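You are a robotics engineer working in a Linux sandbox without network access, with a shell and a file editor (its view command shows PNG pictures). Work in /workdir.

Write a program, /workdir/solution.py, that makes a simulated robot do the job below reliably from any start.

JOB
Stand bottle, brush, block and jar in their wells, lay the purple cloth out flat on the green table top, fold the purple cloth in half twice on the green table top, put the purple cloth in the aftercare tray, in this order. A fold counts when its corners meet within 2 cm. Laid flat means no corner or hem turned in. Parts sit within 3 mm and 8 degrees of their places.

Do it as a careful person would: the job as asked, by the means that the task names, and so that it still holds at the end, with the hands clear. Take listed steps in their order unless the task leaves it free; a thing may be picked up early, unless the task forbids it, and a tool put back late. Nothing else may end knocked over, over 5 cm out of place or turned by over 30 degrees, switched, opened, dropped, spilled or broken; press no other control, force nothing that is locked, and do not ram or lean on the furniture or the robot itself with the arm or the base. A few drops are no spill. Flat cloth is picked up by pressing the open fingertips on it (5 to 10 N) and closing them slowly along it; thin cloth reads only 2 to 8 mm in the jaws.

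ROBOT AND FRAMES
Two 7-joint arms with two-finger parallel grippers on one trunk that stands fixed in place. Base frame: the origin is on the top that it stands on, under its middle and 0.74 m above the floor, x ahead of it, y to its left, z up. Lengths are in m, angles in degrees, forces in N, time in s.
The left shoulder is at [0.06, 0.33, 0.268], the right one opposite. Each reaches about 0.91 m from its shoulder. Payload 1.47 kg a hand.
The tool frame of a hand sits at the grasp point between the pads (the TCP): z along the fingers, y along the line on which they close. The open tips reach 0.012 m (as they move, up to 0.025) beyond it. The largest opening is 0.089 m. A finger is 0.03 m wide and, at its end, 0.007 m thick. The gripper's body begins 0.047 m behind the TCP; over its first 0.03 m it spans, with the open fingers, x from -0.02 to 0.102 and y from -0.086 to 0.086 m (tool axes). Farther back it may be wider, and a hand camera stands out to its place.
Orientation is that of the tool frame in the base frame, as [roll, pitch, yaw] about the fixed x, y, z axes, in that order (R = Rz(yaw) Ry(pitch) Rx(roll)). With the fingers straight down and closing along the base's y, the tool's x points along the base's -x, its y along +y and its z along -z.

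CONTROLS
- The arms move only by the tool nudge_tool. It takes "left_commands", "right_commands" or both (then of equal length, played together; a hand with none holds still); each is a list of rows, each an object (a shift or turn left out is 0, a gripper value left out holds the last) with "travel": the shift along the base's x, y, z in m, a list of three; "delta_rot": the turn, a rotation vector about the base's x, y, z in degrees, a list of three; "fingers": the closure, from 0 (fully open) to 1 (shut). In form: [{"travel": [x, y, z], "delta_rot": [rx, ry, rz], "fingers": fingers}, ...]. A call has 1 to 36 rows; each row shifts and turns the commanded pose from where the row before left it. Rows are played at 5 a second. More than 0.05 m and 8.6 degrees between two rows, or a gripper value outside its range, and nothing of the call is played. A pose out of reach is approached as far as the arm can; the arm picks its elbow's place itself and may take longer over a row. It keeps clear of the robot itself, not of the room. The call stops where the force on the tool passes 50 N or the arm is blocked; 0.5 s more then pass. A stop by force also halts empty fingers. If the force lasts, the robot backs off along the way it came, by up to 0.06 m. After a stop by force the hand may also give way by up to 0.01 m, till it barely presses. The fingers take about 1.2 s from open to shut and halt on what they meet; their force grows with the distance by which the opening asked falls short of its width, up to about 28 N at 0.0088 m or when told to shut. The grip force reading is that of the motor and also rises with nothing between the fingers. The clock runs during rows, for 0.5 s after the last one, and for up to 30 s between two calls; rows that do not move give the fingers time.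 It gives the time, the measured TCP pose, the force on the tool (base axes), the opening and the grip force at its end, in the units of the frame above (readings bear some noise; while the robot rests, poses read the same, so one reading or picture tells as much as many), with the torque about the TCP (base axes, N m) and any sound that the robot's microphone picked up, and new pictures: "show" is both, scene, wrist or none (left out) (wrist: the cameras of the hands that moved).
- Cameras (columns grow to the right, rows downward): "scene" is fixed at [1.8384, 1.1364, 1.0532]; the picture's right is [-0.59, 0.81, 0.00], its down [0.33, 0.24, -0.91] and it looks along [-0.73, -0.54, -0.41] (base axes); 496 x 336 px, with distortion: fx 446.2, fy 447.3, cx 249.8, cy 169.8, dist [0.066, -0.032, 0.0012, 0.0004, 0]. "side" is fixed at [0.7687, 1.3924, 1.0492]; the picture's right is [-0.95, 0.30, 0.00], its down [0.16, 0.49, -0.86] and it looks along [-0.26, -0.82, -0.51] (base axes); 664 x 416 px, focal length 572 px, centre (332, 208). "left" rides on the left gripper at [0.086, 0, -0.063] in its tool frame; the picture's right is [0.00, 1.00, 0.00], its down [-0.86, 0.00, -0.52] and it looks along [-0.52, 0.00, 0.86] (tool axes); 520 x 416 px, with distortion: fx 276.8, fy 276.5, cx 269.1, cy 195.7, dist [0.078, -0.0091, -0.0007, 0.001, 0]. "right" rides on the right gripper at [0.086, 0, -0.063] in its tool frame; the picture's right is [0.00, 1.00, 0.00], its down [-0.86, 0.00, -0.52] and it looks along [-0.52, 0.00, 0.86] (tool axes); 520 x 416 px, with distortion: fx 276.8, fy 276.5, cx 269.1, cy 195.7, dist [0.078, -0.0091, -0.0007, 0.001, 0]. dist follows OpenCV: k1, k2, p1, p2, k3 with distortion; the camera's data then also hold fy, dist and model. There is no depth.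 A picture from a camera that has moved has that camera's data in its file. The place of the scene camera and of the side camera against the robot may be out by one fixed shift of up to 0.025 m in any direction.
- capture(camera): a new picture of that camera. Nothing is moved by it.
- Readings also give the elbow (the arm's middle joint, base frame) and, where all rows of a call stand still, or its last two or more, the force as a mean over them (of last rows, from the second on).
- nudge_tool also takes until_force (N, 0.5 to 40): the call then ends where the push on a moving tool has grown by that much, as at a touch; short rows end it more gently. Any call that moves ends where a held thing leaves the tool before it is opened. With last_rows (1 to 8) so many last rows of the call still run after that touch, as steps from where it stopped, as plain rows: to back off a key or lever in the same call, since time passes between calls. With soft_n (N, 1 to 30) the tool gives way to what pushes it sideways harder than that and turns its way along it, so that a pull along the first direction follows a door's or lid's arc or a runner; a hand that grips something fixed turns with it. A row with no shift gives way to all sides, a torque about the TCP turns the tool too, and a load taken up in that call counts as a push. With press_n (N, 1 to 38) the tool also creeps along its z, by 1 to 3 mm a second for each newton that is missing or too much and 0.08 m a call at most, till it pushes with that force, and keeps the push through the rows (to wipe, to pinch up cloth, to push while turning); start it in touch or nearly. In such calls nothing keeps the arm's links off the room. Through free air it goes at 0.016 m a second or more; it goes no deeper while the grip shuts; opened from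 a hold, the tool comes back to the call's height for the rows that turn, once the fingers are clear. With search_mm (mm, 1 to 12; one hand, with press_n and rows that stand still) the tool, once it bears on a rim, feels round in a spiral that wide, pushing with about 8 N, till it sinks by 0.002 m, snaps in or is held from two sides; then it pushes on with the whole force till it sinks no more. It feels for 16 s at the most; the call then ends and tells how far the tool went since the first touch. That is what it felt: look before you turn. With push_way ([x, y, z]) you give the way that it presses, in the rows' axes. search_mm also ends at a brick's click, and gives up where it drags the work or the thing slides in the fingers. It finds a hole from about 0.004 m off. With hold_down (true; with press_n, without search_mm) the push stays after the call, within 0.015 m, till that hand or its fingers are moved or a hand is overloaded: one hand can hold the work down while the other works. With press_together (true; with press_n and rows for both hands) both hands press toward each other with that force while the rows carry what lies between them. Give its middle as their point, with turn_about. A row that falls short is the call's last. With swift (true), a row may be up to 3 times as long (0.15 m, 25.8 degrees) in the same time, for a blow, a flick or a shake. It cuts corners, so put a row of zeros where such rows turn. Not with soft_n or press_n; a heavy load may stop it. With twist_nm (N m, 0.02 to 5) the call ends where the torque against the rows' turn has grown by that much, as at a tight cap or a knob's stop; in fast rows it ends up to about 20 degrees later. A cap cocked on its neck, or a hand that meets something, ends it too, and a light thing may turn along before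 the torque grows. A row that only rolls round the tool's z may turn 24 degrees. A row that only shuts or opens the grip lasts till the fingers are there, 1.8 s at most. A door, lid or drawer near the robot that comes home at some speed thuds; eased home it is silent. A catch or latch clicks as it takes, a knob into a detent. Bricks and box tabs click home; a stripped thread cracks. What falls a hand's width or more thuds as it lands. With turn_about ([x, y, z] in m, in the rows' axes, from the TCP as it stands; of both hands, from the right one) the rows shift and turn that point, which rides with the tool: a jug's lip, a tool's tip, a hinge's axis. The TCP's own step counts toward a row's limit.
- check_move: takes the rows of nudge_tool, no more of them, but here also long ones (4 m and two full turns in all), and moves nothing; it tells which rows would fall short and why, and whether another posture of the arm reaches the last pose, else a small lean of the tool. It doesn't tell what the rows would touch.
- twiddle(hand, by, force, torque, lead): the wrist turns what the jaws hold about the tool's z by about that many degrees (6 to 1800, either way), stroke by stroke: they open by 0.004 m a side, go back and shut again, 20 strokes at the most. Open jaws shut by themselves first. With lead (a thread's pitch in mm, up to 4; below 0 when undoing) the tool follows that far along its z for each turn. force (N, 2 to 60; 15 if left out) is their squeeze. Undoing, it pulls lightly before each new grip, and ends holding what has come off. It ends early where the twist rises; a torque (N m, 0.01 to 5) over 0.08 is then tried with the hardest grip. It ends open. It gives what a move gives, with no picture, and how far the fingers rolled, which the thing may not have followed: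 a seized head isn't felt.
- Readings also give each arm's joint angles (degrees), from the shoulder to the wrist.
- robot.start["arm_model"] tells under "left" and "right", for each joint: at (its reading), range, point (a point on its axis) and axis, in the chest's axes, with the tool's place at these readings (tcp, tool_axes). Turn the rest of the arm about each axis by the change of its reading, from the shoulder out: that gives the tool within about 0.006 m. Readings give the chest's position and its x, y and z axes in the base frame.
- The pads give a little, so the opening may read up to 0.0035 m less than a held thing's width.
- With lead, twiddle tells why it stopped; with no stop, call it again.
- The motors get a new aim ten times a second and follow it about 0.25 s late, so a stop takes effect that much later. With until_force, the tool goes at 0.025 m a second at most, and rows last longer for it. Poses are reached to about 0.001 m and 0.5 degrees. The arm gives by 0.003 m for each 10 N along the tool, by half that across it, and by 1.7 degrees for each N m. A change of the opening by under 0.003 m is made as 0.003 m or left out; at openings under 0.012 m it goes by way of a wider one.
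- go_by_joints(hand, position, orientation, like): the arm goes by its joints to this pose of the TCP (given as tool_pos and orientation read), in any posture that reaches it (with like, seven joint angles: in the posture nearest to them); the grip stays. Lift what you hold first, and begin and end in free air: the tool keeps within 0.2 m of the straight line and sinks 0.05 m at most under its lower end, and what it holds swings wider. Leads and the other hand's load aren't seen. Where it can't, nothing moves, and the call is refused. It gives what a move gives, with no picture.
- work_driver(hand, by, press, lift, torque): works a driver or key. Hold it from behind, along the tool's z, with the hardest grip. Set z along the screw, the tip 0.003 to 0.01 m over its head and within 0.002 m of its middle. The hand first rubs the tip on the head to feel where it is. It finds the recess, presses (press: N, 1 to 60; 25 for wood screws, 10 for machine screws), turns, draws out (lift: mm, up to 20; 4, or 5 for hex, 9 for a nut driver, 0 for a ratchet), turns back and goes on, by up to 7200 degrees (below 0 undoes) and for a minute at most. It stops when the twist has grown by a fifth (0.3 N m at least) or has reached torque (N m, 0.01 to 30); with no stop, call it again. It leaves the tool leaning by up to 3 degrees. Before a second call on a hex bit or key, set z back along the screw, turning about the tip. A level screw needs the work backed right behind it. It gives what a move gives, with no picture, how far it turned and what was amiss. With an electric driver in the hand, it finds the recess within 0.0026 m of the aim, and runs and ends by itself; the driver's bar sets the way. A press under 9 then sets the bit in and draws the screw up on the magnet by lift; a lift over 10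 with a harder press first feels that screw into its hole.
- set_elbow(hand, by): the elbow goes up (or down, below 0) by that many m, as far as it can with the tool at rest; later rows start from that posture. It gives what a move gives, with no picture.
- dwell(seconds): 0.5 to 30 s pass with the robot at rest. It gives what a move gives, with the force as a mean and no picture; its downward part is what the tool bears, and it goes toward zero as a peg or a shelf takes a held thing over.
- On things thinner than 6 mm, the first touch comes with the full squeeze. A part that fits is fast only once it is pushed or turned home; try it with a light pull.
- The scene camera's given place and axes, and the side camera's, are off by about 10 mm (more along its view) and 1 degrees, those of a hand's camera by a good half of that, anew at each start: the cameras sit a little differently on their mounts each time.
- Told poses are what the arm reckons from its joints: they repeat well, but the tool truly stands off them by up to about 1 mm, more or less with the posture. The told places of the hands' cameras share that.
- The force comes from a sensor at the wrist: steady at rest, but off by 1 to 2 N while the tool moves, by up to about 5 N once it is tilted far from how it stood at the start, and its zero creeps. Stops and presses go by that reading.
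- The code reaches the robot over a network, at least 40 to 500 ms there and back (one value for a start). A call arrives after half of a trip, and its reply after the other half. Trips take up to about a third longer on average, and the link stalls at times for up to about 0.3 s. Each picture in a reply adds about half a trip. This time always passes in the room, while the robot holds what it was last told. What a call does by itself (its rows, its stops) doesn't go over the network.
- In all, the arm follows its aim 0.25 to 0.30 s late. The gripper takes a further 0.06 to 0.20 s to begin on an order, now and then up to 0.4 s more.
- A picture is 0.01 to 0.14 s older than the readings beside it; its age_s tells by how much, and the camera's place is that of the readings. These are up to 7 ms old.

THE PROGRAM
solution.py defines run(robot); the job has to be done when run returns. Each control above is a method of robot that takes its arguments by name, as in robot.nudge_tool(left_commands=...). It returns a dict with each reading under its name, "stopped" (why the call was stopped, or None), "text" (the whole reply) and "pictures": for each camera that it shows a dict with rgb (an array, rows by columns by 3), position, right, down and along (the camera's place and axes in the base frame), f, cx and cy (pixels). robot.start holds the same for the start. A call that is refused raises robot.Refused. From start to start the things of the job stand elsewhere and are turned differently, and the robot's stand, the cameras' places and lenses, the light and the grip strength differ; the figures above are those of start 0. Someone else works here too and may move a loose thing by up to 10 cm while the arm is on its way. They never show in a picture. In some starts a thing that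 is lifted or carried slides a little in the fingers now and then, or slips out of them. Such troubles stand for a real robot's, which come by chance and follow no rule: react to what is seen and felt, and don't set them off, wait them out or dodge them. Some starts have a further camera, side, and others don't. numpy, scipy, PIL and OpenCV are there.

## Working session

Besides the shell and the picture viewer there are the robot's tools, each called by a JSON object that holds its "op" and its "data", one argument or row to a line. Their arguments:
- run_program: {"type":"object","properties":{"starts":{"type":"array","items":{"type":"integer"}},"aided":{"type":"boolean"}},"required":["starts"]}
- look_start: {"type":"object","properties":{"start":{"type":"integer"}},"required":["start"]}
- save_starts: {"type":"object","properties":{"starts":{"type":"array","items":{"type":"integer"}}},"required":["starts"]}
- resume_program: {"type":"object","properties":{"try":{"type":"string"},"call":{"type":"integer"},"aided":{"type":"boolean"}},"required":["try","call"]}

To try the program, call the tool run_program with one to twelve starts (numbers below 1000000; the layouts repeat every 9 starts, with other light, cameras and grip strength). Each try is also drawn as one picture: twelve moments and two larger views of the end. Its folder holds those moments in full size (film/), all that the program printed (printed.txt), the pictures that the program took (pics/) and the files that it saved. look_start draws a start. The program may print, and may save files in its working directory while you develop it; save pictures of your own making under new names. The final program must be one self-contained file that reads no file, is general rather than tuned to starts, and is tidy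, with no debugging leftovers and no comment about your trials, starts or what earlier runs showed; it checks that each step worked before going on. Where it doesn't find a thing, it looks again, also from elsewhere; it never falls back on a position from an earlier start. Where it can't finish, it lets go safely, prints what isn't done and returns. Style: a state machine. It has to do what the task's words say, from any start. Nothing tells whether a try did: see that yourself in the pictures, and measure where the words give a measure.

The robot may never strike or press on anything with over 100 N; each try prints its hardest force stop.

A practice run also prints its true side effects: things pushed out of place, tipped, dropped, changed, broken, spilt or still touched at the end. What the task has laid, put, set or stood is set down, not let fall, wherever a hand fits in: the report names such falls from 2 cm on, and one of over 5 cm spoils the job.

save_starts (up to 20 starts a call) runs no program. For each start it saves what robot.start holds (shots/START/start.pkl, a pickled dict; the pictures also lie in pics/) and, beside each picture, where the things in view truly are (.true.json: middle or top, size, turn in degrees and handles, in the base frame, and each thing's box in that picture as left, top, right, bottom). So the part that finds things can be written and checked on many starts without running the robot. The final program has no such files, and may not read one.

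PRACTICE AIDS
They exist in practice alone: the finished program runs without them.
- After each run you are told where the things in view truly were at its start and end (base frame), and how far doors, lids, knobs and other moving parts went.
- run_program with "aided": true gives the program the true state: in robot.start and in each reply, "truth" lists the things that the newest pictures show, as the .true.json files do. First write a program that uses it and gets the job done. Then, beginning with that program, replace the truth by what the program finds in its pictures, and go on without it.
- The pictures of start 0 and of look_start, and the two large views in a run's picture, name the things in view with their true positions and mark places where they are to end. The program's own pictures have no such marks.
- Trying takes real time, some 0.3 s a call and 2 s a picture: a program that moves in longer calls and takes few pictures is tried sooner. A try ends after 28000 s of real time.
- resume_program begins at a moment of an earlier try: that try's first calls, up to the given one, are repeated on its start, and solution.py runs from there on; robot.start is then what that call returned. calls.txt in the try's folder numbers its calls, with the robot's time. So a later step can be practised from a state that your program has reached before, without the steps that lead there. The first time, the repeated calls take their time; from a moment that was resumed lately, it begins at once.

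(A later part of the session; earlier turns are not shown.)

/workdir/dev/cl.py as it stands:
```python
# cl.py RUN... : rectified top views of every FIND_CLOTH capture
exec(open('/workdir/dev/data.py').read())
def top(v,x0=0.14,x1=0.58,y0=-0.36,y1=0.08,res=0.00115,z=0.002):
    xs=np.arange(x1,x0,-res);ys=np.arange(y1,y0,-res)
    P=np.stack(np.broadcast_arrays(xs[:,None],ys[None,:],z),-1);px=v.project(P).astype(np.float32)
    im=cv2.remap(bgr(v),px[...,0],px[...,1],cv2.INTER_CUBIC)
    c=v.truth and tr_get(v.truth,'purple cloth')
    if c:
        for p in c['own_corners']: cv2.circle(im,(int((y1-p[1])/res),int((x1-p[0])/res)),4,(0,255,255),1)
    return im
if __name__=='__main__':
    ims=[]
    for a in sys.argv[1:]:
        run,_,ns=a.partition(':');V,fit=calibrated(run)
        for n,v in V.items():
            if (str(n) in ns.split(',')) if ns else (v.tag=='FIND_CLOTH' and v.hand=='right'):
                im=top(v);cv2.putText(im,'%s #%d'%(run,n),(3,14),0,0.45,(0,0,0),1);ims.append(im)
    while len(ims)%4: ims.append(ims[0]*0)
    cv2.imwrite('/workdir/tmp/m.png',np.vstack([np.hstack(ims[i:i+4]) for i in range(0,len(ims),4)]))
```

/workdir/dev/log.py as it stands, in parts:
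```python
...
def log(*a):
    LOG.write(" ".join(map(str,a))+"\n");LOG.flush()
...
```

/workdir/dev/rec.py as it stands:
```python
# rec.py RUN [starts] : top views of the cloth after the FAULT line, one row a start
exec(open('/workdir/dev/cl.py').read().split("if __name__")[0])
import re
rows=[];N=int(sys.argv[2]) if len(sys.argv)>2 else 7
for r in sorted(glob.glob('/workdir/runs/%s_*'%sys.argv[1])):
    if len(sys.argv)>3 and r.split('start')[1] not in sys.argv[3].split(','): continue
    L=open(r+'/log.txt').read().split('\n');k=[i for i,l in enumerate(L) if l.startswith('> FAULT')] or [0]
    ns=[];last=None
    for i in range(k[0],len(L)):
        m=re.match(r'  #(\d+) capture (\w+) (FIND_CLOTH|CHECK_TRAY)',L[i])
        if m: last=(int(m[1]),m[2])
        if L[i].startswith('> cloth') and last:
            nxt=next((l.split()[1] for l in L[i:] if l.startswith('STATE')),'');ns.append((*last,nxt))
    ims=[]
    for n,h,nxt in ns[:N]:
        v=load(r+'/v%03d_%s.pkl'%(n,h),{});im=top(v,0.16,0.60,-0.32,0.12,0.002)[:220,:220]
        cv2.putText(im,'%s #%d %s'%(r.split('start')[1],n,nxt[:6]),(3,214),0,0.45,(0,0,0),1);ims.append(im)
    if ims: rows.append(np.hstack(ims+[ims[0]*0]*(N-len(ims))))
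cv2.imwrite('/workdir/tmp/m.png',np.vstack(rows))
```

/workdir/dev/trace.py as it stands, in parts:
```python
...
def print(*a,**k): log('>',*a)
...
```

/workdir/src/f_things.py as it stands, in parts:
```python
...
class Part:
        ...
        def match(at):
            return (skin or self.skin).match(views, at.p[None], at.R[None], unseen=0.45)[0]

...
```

View /workdir/runs/113_start120/film.png

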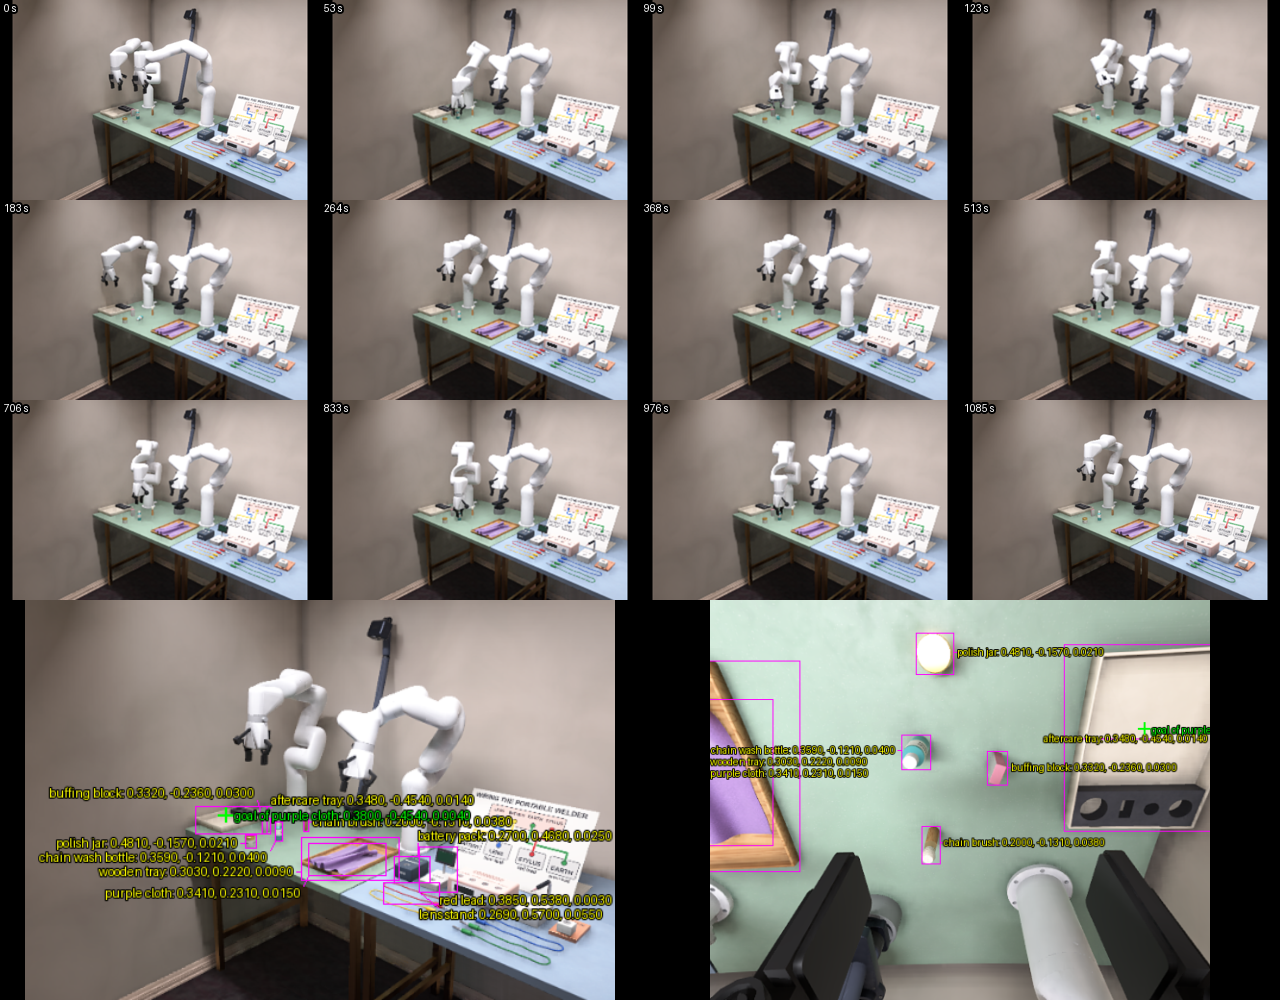

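```bash
cd /workdir && python3 - <<'EOF'
import glob,re,numpy as np
n=0
for f in sorted(glob.glob('/workdir/runs/*/log.txt')):
    L=open(f).read().split('\n');name='?'
    for i,l in enumerate(L):
        m=re.match(r'> found (\w+)',l)
        if m: name=m[1]
        if l.startswith('> slide'):
            v=np.array(re.findall(r'-?\d+\.?\d*(?:e-?\d+)?',l),float);n+=1
            sup=eval(L[i-1][10:]) if L[i-1].startswith('> in hand') else None
            if np.linalg.norm(v[:3])>0.004 or np.linalg.norm(v[3:])>5 or (sup and max(sup)<0.62): print(f.split('/')[-2],name,(v[:3]*1000).round(1),v[3:].round(1),sup,L[i+1][:50])
print(n)
EOF
sed -n '/#3[0-9] /,/#42 /p' runs/074_start56/log.txt | cut -c1-170 | head -30; sed -n '/^class Part/,$p' src/f_things.py | tail -32
```

```text
053_start17 ? [-2.1 -0.   4.3] [-0.  -0.8 -0. ] [0.83, 0.84] > foot 1.0 53 [-0.      0.0001  0.    ]
054_start24 ? [ 2.  -0.1  4.4] [ 0.  -7.2  0. ] [0.75, 0.84] > foot 0.78 46 [ 0.0001 -0.0004  0.    ]
058_start26 ? [ 2.6 -0.   6.3] [0.  0.5 0. ] [0.63, 0.85] > foot 0.9 51 [0.0007 0.0004 0.    ]
074_start56 ? [-6.9 -0.2  2.7] [0.  8.1 0. ] [0.86, 0.79] > foot 0.5 48 [-0.0002  0.001   0.    ]
075_start5 block [0. 0. 0.] [ 0. -0. -0.] [0.57, 0.57] > foot 0.77 44 [0.0001 0.0002 0.    ]
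078_start60 block [3.7 0.1 1.3] [ -0.  -13.2  -0. ] [0.77, 0.86] > foot 0.96 50 [0.0001 0.0002 0.    ]
078_start65 bottle [ 4.  -0.1 -1.4] [-0.  -4.2 -0. ] [0.9, 0.91] > foot 0.92 60 [-0.0001 -0.0016  0.    ]
078_start65 bottle [ 3.9 -0.  -1.4] [-0.  -3.9 -0. ] [0.92, 0.92] > foot 0.9 60 [-0.0001 -0.0028  0.    ]
081_start73 block [ 0.8 -0.1  4.6] [-0.  -0.3  0. ] [0.63, 0.8] > foot 1.0 38 [ 0.     -0.0001  0.    ]
081_start73 jar [ 3.9 -0.  -1. ] [-0.   2.7 -0. ] [0.48, 0.65] > foot 0.96 55 [ 0.     -0.0001  0.    ]
081_start74 bottle [ 4.2  0.  -1.1] [ 0.  -3.5  0. ] [0.79, 0.81] > foot 0.98 50 [-0.0001 -0.0037  0.    ]
085_start82 block [0.3 0.  4.3] [-0. -0. -0.] [0.62, 0.84] > foot 0.97 38 [-0. -0.  0.]
085_start92 bottle [ 8.1  0.1 -3. ] [-0.  -7.4 -0. ] [0.73, 0.84] > foot 0.93 45 [-0.0001 -0.0057  0.    ]
090_start107 block [ 3.8  0.2 -1.8] [ 0.  -1.4  0. ] [0.81, 0.83] > foot 1.0 41 [0.0001 0.0001 0.    ]
108_start110 bottle [ 4.8  0.  -1.6] [ 0.  -4.2  0. ] [0.88, 0.89] > foot 0.98 48 [-0.0001 -0.0038  0.    ]
108_start121 bottle [-4.1 -0.   3.6] [0.  4.4 0. ] [0.86, 0.87] > foot 0.87 53 [0.0001 0.0001 0.    ]
112_start133 block [-3.4 -0.2  3.8] [ 0.   1.6 -0. ] [0.85, 0.85] > foot 1.0 30 [-0.0003 -0.0001  0.    ]
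113_start110 bottle [ 6.7  0.1 -2.4] [ 0. -6.  0.] [0.68, 0.88] > foot 0.98 49 [-0.0001 -0.0051  0.    ]
113_start120 bottle [ 0.  0. -0.] [ 0.  0. -0.] [0.29, 0.43] > foot 0.46 46 [-0.0033 -0.0011  0.    ]
113_start121 bottle [-3.7  0.1  3.3] [-0.   4.1 -0. ] [0.77, 0.76] > foot 0.92 53 [-0.0005 -0.0001  0.    ]
551
  #30 75s nudge  r p[0.2642, -0.4422, 0.0918] F[-0.1, -0.1, -0.5] w0.0296 q[-10, -5, -9, 148, 167, -36, 83]  
  #31 77s nudge {'until_force': 5} r p[0.2635, -0.4424, 0.0849] F[-0.5, -0.2, 0.4] w0.0296 q[-10, -4, -9, 148, 167, -34, 83] STOP stopped in row 5 (right hand): the force
  #32 83s nudge {'press_n': 6, 'search_mm': 4, 'push_way': [0, 0, -1]} r p[0.2654, -0.4434, 0.0696] F[0.0, -0.2, 0.3] w0.0296 q[-9, -1, -9, 149, 167, -31, 84] STOP stoppe
  #33 86s nudge  r p[0.2634, -0.4425, 0.0956] F[0.0, -0.1, -2.6] w0.0296 q[-9, -6, -9, 148, 167, -36, 84]  
> SEAT_PART: the bottle does not go into its well
STATE PUT_BACK_PART 85.5 n 33
  #34 90s nudge  r p[0.3593, -0.1565, 0.0984] F[-0.1, -0.3, -0.8] w0.0296 q[22, 24, 22, 114, 156, -56, 150]  
  #35 92s nudge {'until_force': 5} r p[0.3591, -0.1565, 0.0852] F[-0.5, -0.1, 1.0] w0.0296 q[23, 26, 22, 115, 156, -54, 152] STOP stopped in row 6 (right hand): the force
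  #36 94s nudge  r p[0.3591, -0.1565, 0.0852] F[-0.2, -0.2, -0.1] w0.0415 q[23, 26, 22, 115, 156, -54, 152]  
  #37 96s nudge  r p[0.359, -0.1567, 0.1848] F[-0.3, -0.3, -0.2] w0.0415 q[19, 16, 24, 109, 161, -67, 144]  
STATE FIND_PARTS 96.2 n 37
  #38 100s go_by  r p[0.6194, -0.242, 0.3633] F[0.1, -0.3, 0.0] w0.0415 q[5, -10, 12, 128, 81, 0, 66]  
  #39 102s go_by  r p[0.3478, -0.3799, 0.2365] F[0.3, -0.3, 0.1] w0.0415 q[-18, -37, 7, 148, 5, 69, -14]  
  #40 104s nudge  r p[0.3486, -0.3796, 0.2363] F[0.0, -0.2, 0.1] w0.0884 q[-18, -36, 7, 147, 5, 69, -14]  
  #41 capture right FIND_PARTS
  #42 107s nudge  r p[0.4149, -0.2332, 0.2357] F[0.0, -0.2, -0.2] w0.0884 q[-11, -22, 24, 135, 9, 65, 7]  
        pink = [rim_of(view, pose, body[body[:, axis] == end]) for axis, ends in ((0, xs), (2, zs))
                for end, side in zip(ends, (-1, 1)) if side * (eye[axis] - end) > 0.02]
        lines = visible_samples(view, pose, rim_of(view, pose, body), None, outside=pink)
        return lines + [line for k, rim in enumerate(pink) for line in
                        visible_samples(view, pose, rim, (1, -1, 0), outside=pink[:k] + pink[k + 1:])]


@dataclass(frozen=True, eq=False)
class Portion:
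    """A thing of which only the outline inside a box, in its own frame, is to count."""
    thing: object
    low: tuple = (-1, -1, -1)
    high: tuple = (1, 1, 1)

    def outline(self, view, pose):
        return samples_within(self.thing.outline(view, pose), self.low, self.high)


PARTS = (
    RoundPart("bottle", [[(0, 14), (2, 15), (55, 15), (61, 9)], [(61, 8.8), (79, 8.8)]],
              [(4, 12, 0, TEAL), (26, 44, 0, GREY), (54, 58, 0.7, TEAL), (66, 75, 0, GREY)], GREY, 16.1,
              mark=(TEAL, 0.05), well_y=-0.0677, grip_from=0.031),
    RoundPart("brush", [[(0, 8.5), (2, 9.4), (38, 9.9), (52, 9.2)], [(52, 9), (68, 10.8), (76, 8)]],
              [(6, 36, 0, WOOD), (60, 70, 0, GREY)], GREY, 10.8,
              mark=(WOOD, 0.03), well_y=-0.0252, grip_from=0.036),
    Block("block", mark=(PINK, 0.055), well_y=0.012, grip_from=0.031),
    Jar("jar", [[(0, 20), (30, 20.4), (42, 20.4)]],
        [(8, 22, 0, GREY | TABLE), (34, 39, 0.3, GOLD | WOOD)], GOLD | WOOD | PALE, 21.2,
        mark=(GOLD | WOOD, 0.04), well_y=0.0615, grip_from=0.0275),
)
```

```bash
cd /workdir && python3 dev/rec.py 113 18 110,121,122 && python3 - <<'EOF'
import cv2,numpy as np
m=cv2.imread('/workdir/tmp/m.png');R=[m[r*220:(r+1)*220,k*9*220:(k+1)*9*220] for r in range(3) for k in range(2)]
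cv2.imwrite('/workdir/tmp/m.png',cv2.resize(np.vstack(R),None,fx=0.8,fy=0.8,interpolation=cv2.INTER_AREA))
EOF
```

```text
(no output)
```

View /workdir/tmp/m.png

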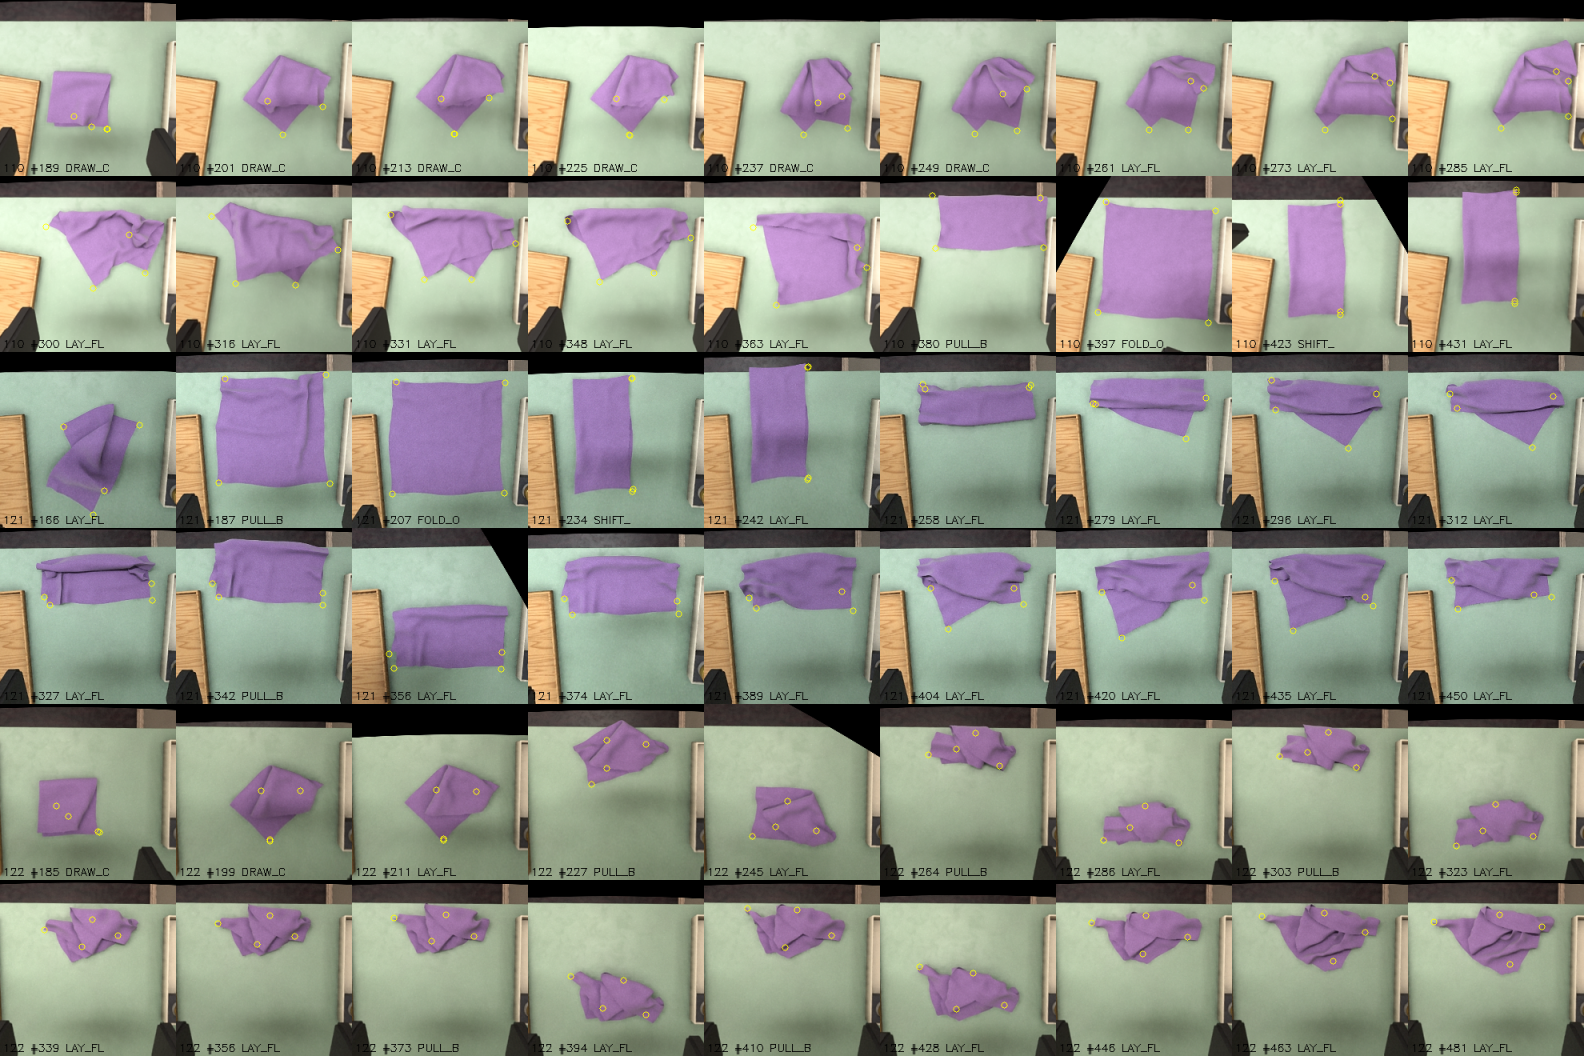

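```bash
cd /workdir && sed -n '/#234 capture/,/STATE LAY_FLAT/p' runs/113_start121/log.txt | cut -c1-200; sed -n '/#423 capture/,/STATE LAY_FLAT/p' runs/113_start110/log.txt | cut -c1-200 | grep -v "^  #"; echo; for f in runs/112_*/log.txt; do grep -B3 "STATE FOLD_TWICE" $f | grep "^> cloth" | sed 's/.*\]\] //' ; done
```

```text
  #234 capture right FIND_CLOTH
> edge 0.0 0 0.5455037370947335
> cloth [[0.2584, -0.1401], [0.5366, -0.1413], [0.5288, -0.0027], [0.2462, -0.0033]] [0.2782 0.1388 0.2826 0.1373] 0.498
> TRUE cloth [[535, -141, 4], [532, -138, 1], [251, -140, 1], [257, -142, 5]] dist [5, 284, 278, 281, 275, 7] {'lies_open': 0.52}
STATE SHIFT_CLOTH 588.0 n 234
  #235 592s nudge  r p[0.4936, -0.0743, 0.0847] F[-0.3, 0.5, 0.1] w0.0698 q[-19, 28, 53, 118, -31, 48, 52]  
  #236 594s nudge  r p[0.4937, -0.0749, 0.0452] F[-0.4, 0.2, 0.0] w0.0698 q[-15, 33, 48, 119, -36, 44, 55]  
  #237 597s nudge {'until_force': 3.5} r p[0.4934, -0.0743, 0.0215] F[-0.3, 0.6, 2.0] w0.0698 q[-14, 36, 46, 119, -39, 42, 58] STOP stopped in row 8 (right hand): the force on the tool changed by as m
  #238 598s nudge {'press_n': 5, 'push_way': [0, 0, -1]} r p[0.4937, -0.074, 0.0211] F[-1.5, 0.1, 5.3] w0.0706 q[-14, 36, 46, 119, -39, 42, 58]  
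  #239 601s nudge {'press_n': 5, 'push_way': [0, 0, -1]} r p[0.5229, -0.0739, 0.0213] F[-1.9, 0.3, 4.9] w0.0706 q[-12, 39, 44, 112, -39, 44, 55]  
  #240 603s nudge  r p[0.5234, -0.0745, 0.0688] F[-0.5, 0.4, 0.1] w0.0698 q[-15, 34, 48, 112, -34, 49, 52]  
STATE FIND_CLOTH 603.0 n 240
  #241 606s nudge  r p[0.4537, -0.0755, 0.3192] F[-0.6, 0.5, 0.0] w0.0889 q[-34, -13, 62, 109, 10, 73, 25]  
  #242 capture right FIND_CLOTH
> edge 1.0 51 0.5462597392475546
> cloth [[0.2843, -0.1381], [0.5652, -0.1424], [0.5575, -0.001], [0.2731, -0.003]] [0.281  0.1416 0.2844 0.1356] 0.502
> hems [(np.float64(0.018), [0.565, -0.142], [0.284, -0.138]), (np.float64(0.019), [0.273, -0.003], [0.557, -0.001]), (np.float64(0.087), [0.284, -0.138], [0.565, -0.142])]
> TRUE cloth [[564, -141, 1], [560, -138, -2], [280, -139, 1], [286, -141, 5]] dist [6, 284, 278, 280, 274, 7] {'lies_open': 0.53}
STATE LAY_FLAT 606.1 n 242
> edge 1.0 59 0.5441714923659473
> cloth [[0.2528, -0.148], [0.5371, -0.1471], [0.5286, -0.0109], [0.2462, -0.0138]] [0.2843 0.1365 0.2823 0.1344] 0.508
> TRUE cloth [[538, -150, 5], [529, -150, 4], [253, -150, 9], [260, -150, 6]] dist [9, 285, 278, 276, 269, 8] {'lies_open': 0.52}
STATE SHIFT_CLOTH 975.7 n 423
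STATE FIND_CLOTH 988.8 n 429
> edge 1.0 52 0.5443256049068995
> cloth [[0.2782, -0.146], [0.5656, -0.1509], [0.5586, -0.0127], [0.2745, -0.0105]] [0.2875 0.1384 0.2841 0.1355] 0.507
> hems [(np.float64(0.017), [0.274, -0.011], [0.557, -0.011]), (np.float64(0.026), [0.566, -0.151], [0.278, -0.146]), (np.float64(0.087), [0.557, -0.011], [0.274, -0.011])]
> TRUE cloth [[566, -150, 3], [558, -150, 3], [280, -146, 9], [287, -147, 6]] dist [8, 286, 279, 278, 271, 8] {'lies_open': 0.53}
STATE LAY_FLAT 991.5 n 431

[0.2774 0.141  0.2788 0.1344] 0.503
[0.2813 0.1416 0.2803 0.134 ] 0.503
[0.2796 0.1415 0.2785 0.1339] 0.503
[0.2795 0.143  0.2788 0.1344] 0.505
[0.2796 0.1423 0.2786 0.1351] 0.504
[0.2783 0.1413 0.2825 0.1338] 0.501
[0.2781 0.1414 0.2805 0.1357] 0.503
[0.2799 0.1431 0.2798 0.133 ] 0.508
[0.2812 0.1432 0.2836 0.1357] 0.508
[0.2783 0.1414 0.2722 0.1324] 0.5
[0.2799 0.1424 0.2793 0.1347] 0.504
[0.2799 0.1411 0.2819 0.1344] 0.504
```

```bash
cd /workdir && cat > dev/rect.py <<'EOF'
import glob,re,sys,numpy as np,collections,cv2
np.set_printoptions(precision=1,suppress=True,linewidth=200)
R=collections.defaultdict(list)
for run in sys.argv[1:]:
  for f in sorted(glob.glob('/workdir/runs/%s_*/log.txt'%run)):
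    L=open(f).read().split('\n');st=''
    for i,l in enumerate(L):
        if l.startswith('STATE'): st=l.split()[1]
        if l.startswith('> cloth [['):
            C=np.array(eval(l[8:l.index(']]')+2]));area=float(l.split()[-1])*0.277**2
            t=next((x for x in L[i:i+5] if x.startswith('> TRUE cloth [[')),None)
            if not t: continue
            T=np.array(eval(t[t.index('[['):t.index(']]')+2]));d=np.sort(eval(t.split('dist ')[1].split(' {')[0]))
            k='packet' if d[-1]<21 else 'strip' if d[1]<16 and d[2]>260 else 'flat' if d[0]>265 and T[:,2].min()>-3 and d[4]>378 else None
            if not k: continue
            if st=='CHECK_TRAY': k+=' tray'
            s=np.linalg.norm(np.roll(C,-1,0)-C,axis=1);dg=np.linalg.norm(C[:2]-C[2:],axis=1)
            R[k].append(np.r_[s,dg,(area-cv2.contourArea(C.astype(np.float32)))/(s.sum()/4)]*1000)
for k,v in R.items():
    v=np.array(v);print(k,len(v));print('  min',v.min(0));print('  med',np.median(v,0));print('  max',v.max(0))
EOF
python3 dev/rect.py 090 099 108 112 113
```

```text
flat 51
  min [269.8 268.2 268.9 269.1 382.5 381.3  -0.6]
  med [273.8 275.1 272.8 273.1 387.1 386.9   1.4]
  max [277.6 278.7 277.6 277.7 393.5 392.5   3.8]
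strip 90
  min [273.7 124.2 270.4 124.7 303.3 302.4  -2.8]
  med [278.3 139.6 280.2 135.4 314.3 308.3   0.8]
  max [287.4 144.3 284.8 138.4 321.5 323.7  10.4]
packet 83
  min [120.6 135.7 124.2 121.  178.7 192.8  -1.7]
  med [140.8 142.6 138.3 137.8 193.5 202.8   2.1]
  max [148.6 148.7 147.  148.9 199.4 207.5  10.2]
packet tray 40
  min [134.4 120.5 124.  112.7 189.5 176.7   0.4]
  med [138.1 138.  137.8 137.8 199.9 190.6   2.9]
  max [141.2 144.6 147.9 142.  203.2 194.    8.6]
```

```bash
cd /workdir && for s in 141 123; do grep -n "^STATE\|TRUE cloth \[\[\|capture" runs/113_start$s/log.txt | grep -A200 "STATE PULL" | tail -n +1 | grep -B3 -A100 "STATE FOLD_ONCE" | grep -v "STATE FIND" | cut -d: -f2- | cut -c1-130 | head -24; done; cat dev/cl.py | head -40
```

```text
  #248 capture right FIND_CLOTH
> TRUE cloth [[522, -4, 2], [246, 13, 2], [226, -266, 1], [491, -272, 7]] dist [277, 395, 270, 280, 376, 265] {'lies_open': 1.0}
STATE FOLD_ONCE 609.0 n 248
  #256 capture left FOLD_ONCE
  #257 capture right FOLD_ONCE
  #280 capture right FIND_CLOTH
> TRUE cloth [[539, -154, 1], [260, -155, 1], [259, -156, 3], [522, -142, 9]] dist [279, 280, 22, 2, 262, 263] {'lies_open': 0.52}
STATE SHIFT_CLOTH 676.8 n 280
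  #288 capture right FIND_CLOTH
> TRUE cloth [[561, -154, -6], [284, -155, 1], [283, -156, 3], [547, -143, 9]] dist [277, 278, 23, 2, 263, 264] {'lies_open': 0.53
STATE FOLD_TWICE 693.1 n 288
  #302 capture right FIND_CLOTH
> TRUE cloth [[297, -167, 20], [292, -158, 1], [290, -159, 3], [302, -154, 4]] dist [22, 20, 21, 3, 11, 13] {'lies_open': 0.27}
STATE SHIFT_CLOTH 734.5 n 302
  #310 capture right FIND_CLOTH
> TRUE cloth [[423, -145, 20], [420, -136, 1], [418, -137, 3], [430, -133, 4]] dist [21, 19, 21, 3, 11, 13] {'lies_open': 0.28}
STATE STOW_CLOTH 753.5 n 310
STATE CHECK_TRAY 785.6 n 320
  #322 capture right CHECK_TRAY
  #324 capture right CHECK_TRAY
> TRUE cloth [[340, -352, 17], [366, -337, 5], [364, -335, 8], [356, -350, 5]] dist [32, 31, 20, 4, 16, 17] {'lies_open': 0.28}
  #326 capture right FIND_CLOTH
> TRUE cloth [[340, -352, 17], [366, -337, 5], [364, -335, 8], [356, -350, 5]] dist [32, 31, 20, 4, 16, 17] {'lies_open': 0.28}
STATE DRAW_CLOTH 795.7 n 326
  #327 capture right FIND_CLOTH
> TRUE cloth [[248, 8, 5], [234, -269, 1], [514, -284, 1], [525, -11, 7]] dist [277, 395, 278, 280, 389, 273] {'lies_open': 1.0}
STATE FOLD_ONCE 698.5 n 327
  #336 capture left FOLD_ONCE
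  #337 capture right FOLD_ONCE
  #354 capture right FIND_CLOTH
> TRUE cloth [[253, -156, 1], [256, -158, 6], [536, -158, 3], [533, -155, 1]] dist [6, 283, 280, 280, 277, 5] {'lies_open': 0.52}
STATE SHIFT_CLOTH 758.4 n 354
  #362 capture right FIND_CLOTH
> TRUE cloth [[278, -157, 1], [280, -158, 6], [561, -159, 0], [556, -156, -5]] dist [5, 283, 278, 281, 276, 8] {'lies_open': 0.52}
STATE FOLD_TWICE 773.4 n 362
  #376 capture right FIND_CLOTH
> TRUE cloth [[273, -156, 1], [276, -157, 5], [271, -146, 5], [284, -147, 16]] dist [5, 11, 21, 12, 17, 17] {'lies_open': 0.26}
STATE SHIFT_CLOTH 810.1 n 376
  #384 capture right FIND_CLOTH
> TRUE cloth [[414, -162, 1], [417, -163, 5], [412, -153, 5], [425, -153, 15]] dist [5, 10, 20, 11, 16, 16] {'lies_open': 0.28}
STATE STOW_CLOTH 827.8 n 384
STATE CHECK_TRAY 857.1 n 393
  #395 capture right CHECK_TRAY
  #397 capture right CHECK_TRAY
> TRUE cloth [[339, -327, 5], [339, -328, 9], [350, -326, 9], [346, -351, 18]] dist [4, 12, 28, 11, 26, 27] {'lies_open': 0.26}
STATE FINISH 865.2 n 397
# cl.py RUN... : rectified top views of every FIND_CLOTH capture
exec(open('/workdir/dev/data.py').read())
def top(v,x0=0.14,x1=0.58,y0=-0.36,y1=0.08,res=0.00115,z=0.002):
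    xs=np.arange(x1,x0,-res);ys=np.arange(y1,y0,-res)
    P=np.stack(np.broadcast_arrays(xs[:,None],ys[None,:],z),-1);px=v.project(P).astype(np.float32)
    im=cv2.remap(bgr(v),px[...,0],px[...,1],cv2.INTER_CUBIC)
    c=v.truth and tr_get(v.truth,'purple cloth')
    if c:
        for p in c['own_corners']: cv2.circle(im,(int((y1-p[1])/res),int((x1-p[0])/res)),4,(0,255,255),1)
    return im
if __name__=='__main__':
    ims=[]
    for a in sys.argv[1:]:
        run,_,ns=a.partition(':');V,fit=calibrated(run)
        for n,v in V.items():
            if (str(n) in ns.split(',')) if ns else (v.tag=='FIND_CLOTH' and v.hand=='right'):
                im=top(v);cv2.putText(im,'%s #%d'%(run,n),(3,14),0,0.45,(0,0,0),1);ims.append(im)
    while len(ims)%4: ims.append(ims[0]*0)
    cv2.imwrite('/workdir/tmp/m.png',np.vstack([np.hstack(ims[i:i+4]) for i in range(0,len(ims),4)]))
```

```bash
cd /workdir && python3 dev/cl.py 113_start141:248,280,302,324 113_start123:327,354,376,397; tail -60 runs/113_start122/log.txt | grep "capture\|STATE\|cloth" | cut -c1-150 | tail -12
```

```text
  #615 capture right FIND_CLOTH
> cloth [[0.3361, -0.2051], [0.5526, -0.2345], [0.5486, 0.0323], [0.3378, 0.0385]] [0.2186 0.2668 0.2109 0.2436] 0.777
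> TRUE cloth [[550, -244, -56], [557, 28, -63], [336, 40, 2], [359, -202, 2]] dist [272, 360, 204, 231, 310, 243] {'lies_open': 0.82}
STATE PULL_BACK 1486.5 n 615
STATE FIND_CLOTH 1511.9 n 626
  #629 capture right FIND_CLOTH
  #635 capture right FIND_CLOTH
> cloth [[0.2595, -0.2146], [0.5338, -0.2558], [0.5379, 0.0174], [0.2635, 0.0285]] [0.2773 0.2732 0.2747 0.2431] 0.967
> TRUE cloth [[535, -256, 6], [539, 20, 1], [262, 30, 2], [284, -213, 2]] dist [276, 395, 255, 277, 345, 244] {'lies_open': 1.0}
STATE LAY_FLAT 1530.4 n 635
STATE FINISH 1530.4 n 635
> Not done: lay the cloth flat, fold it once, fold it a second time, put it in the aftercare tray.
```

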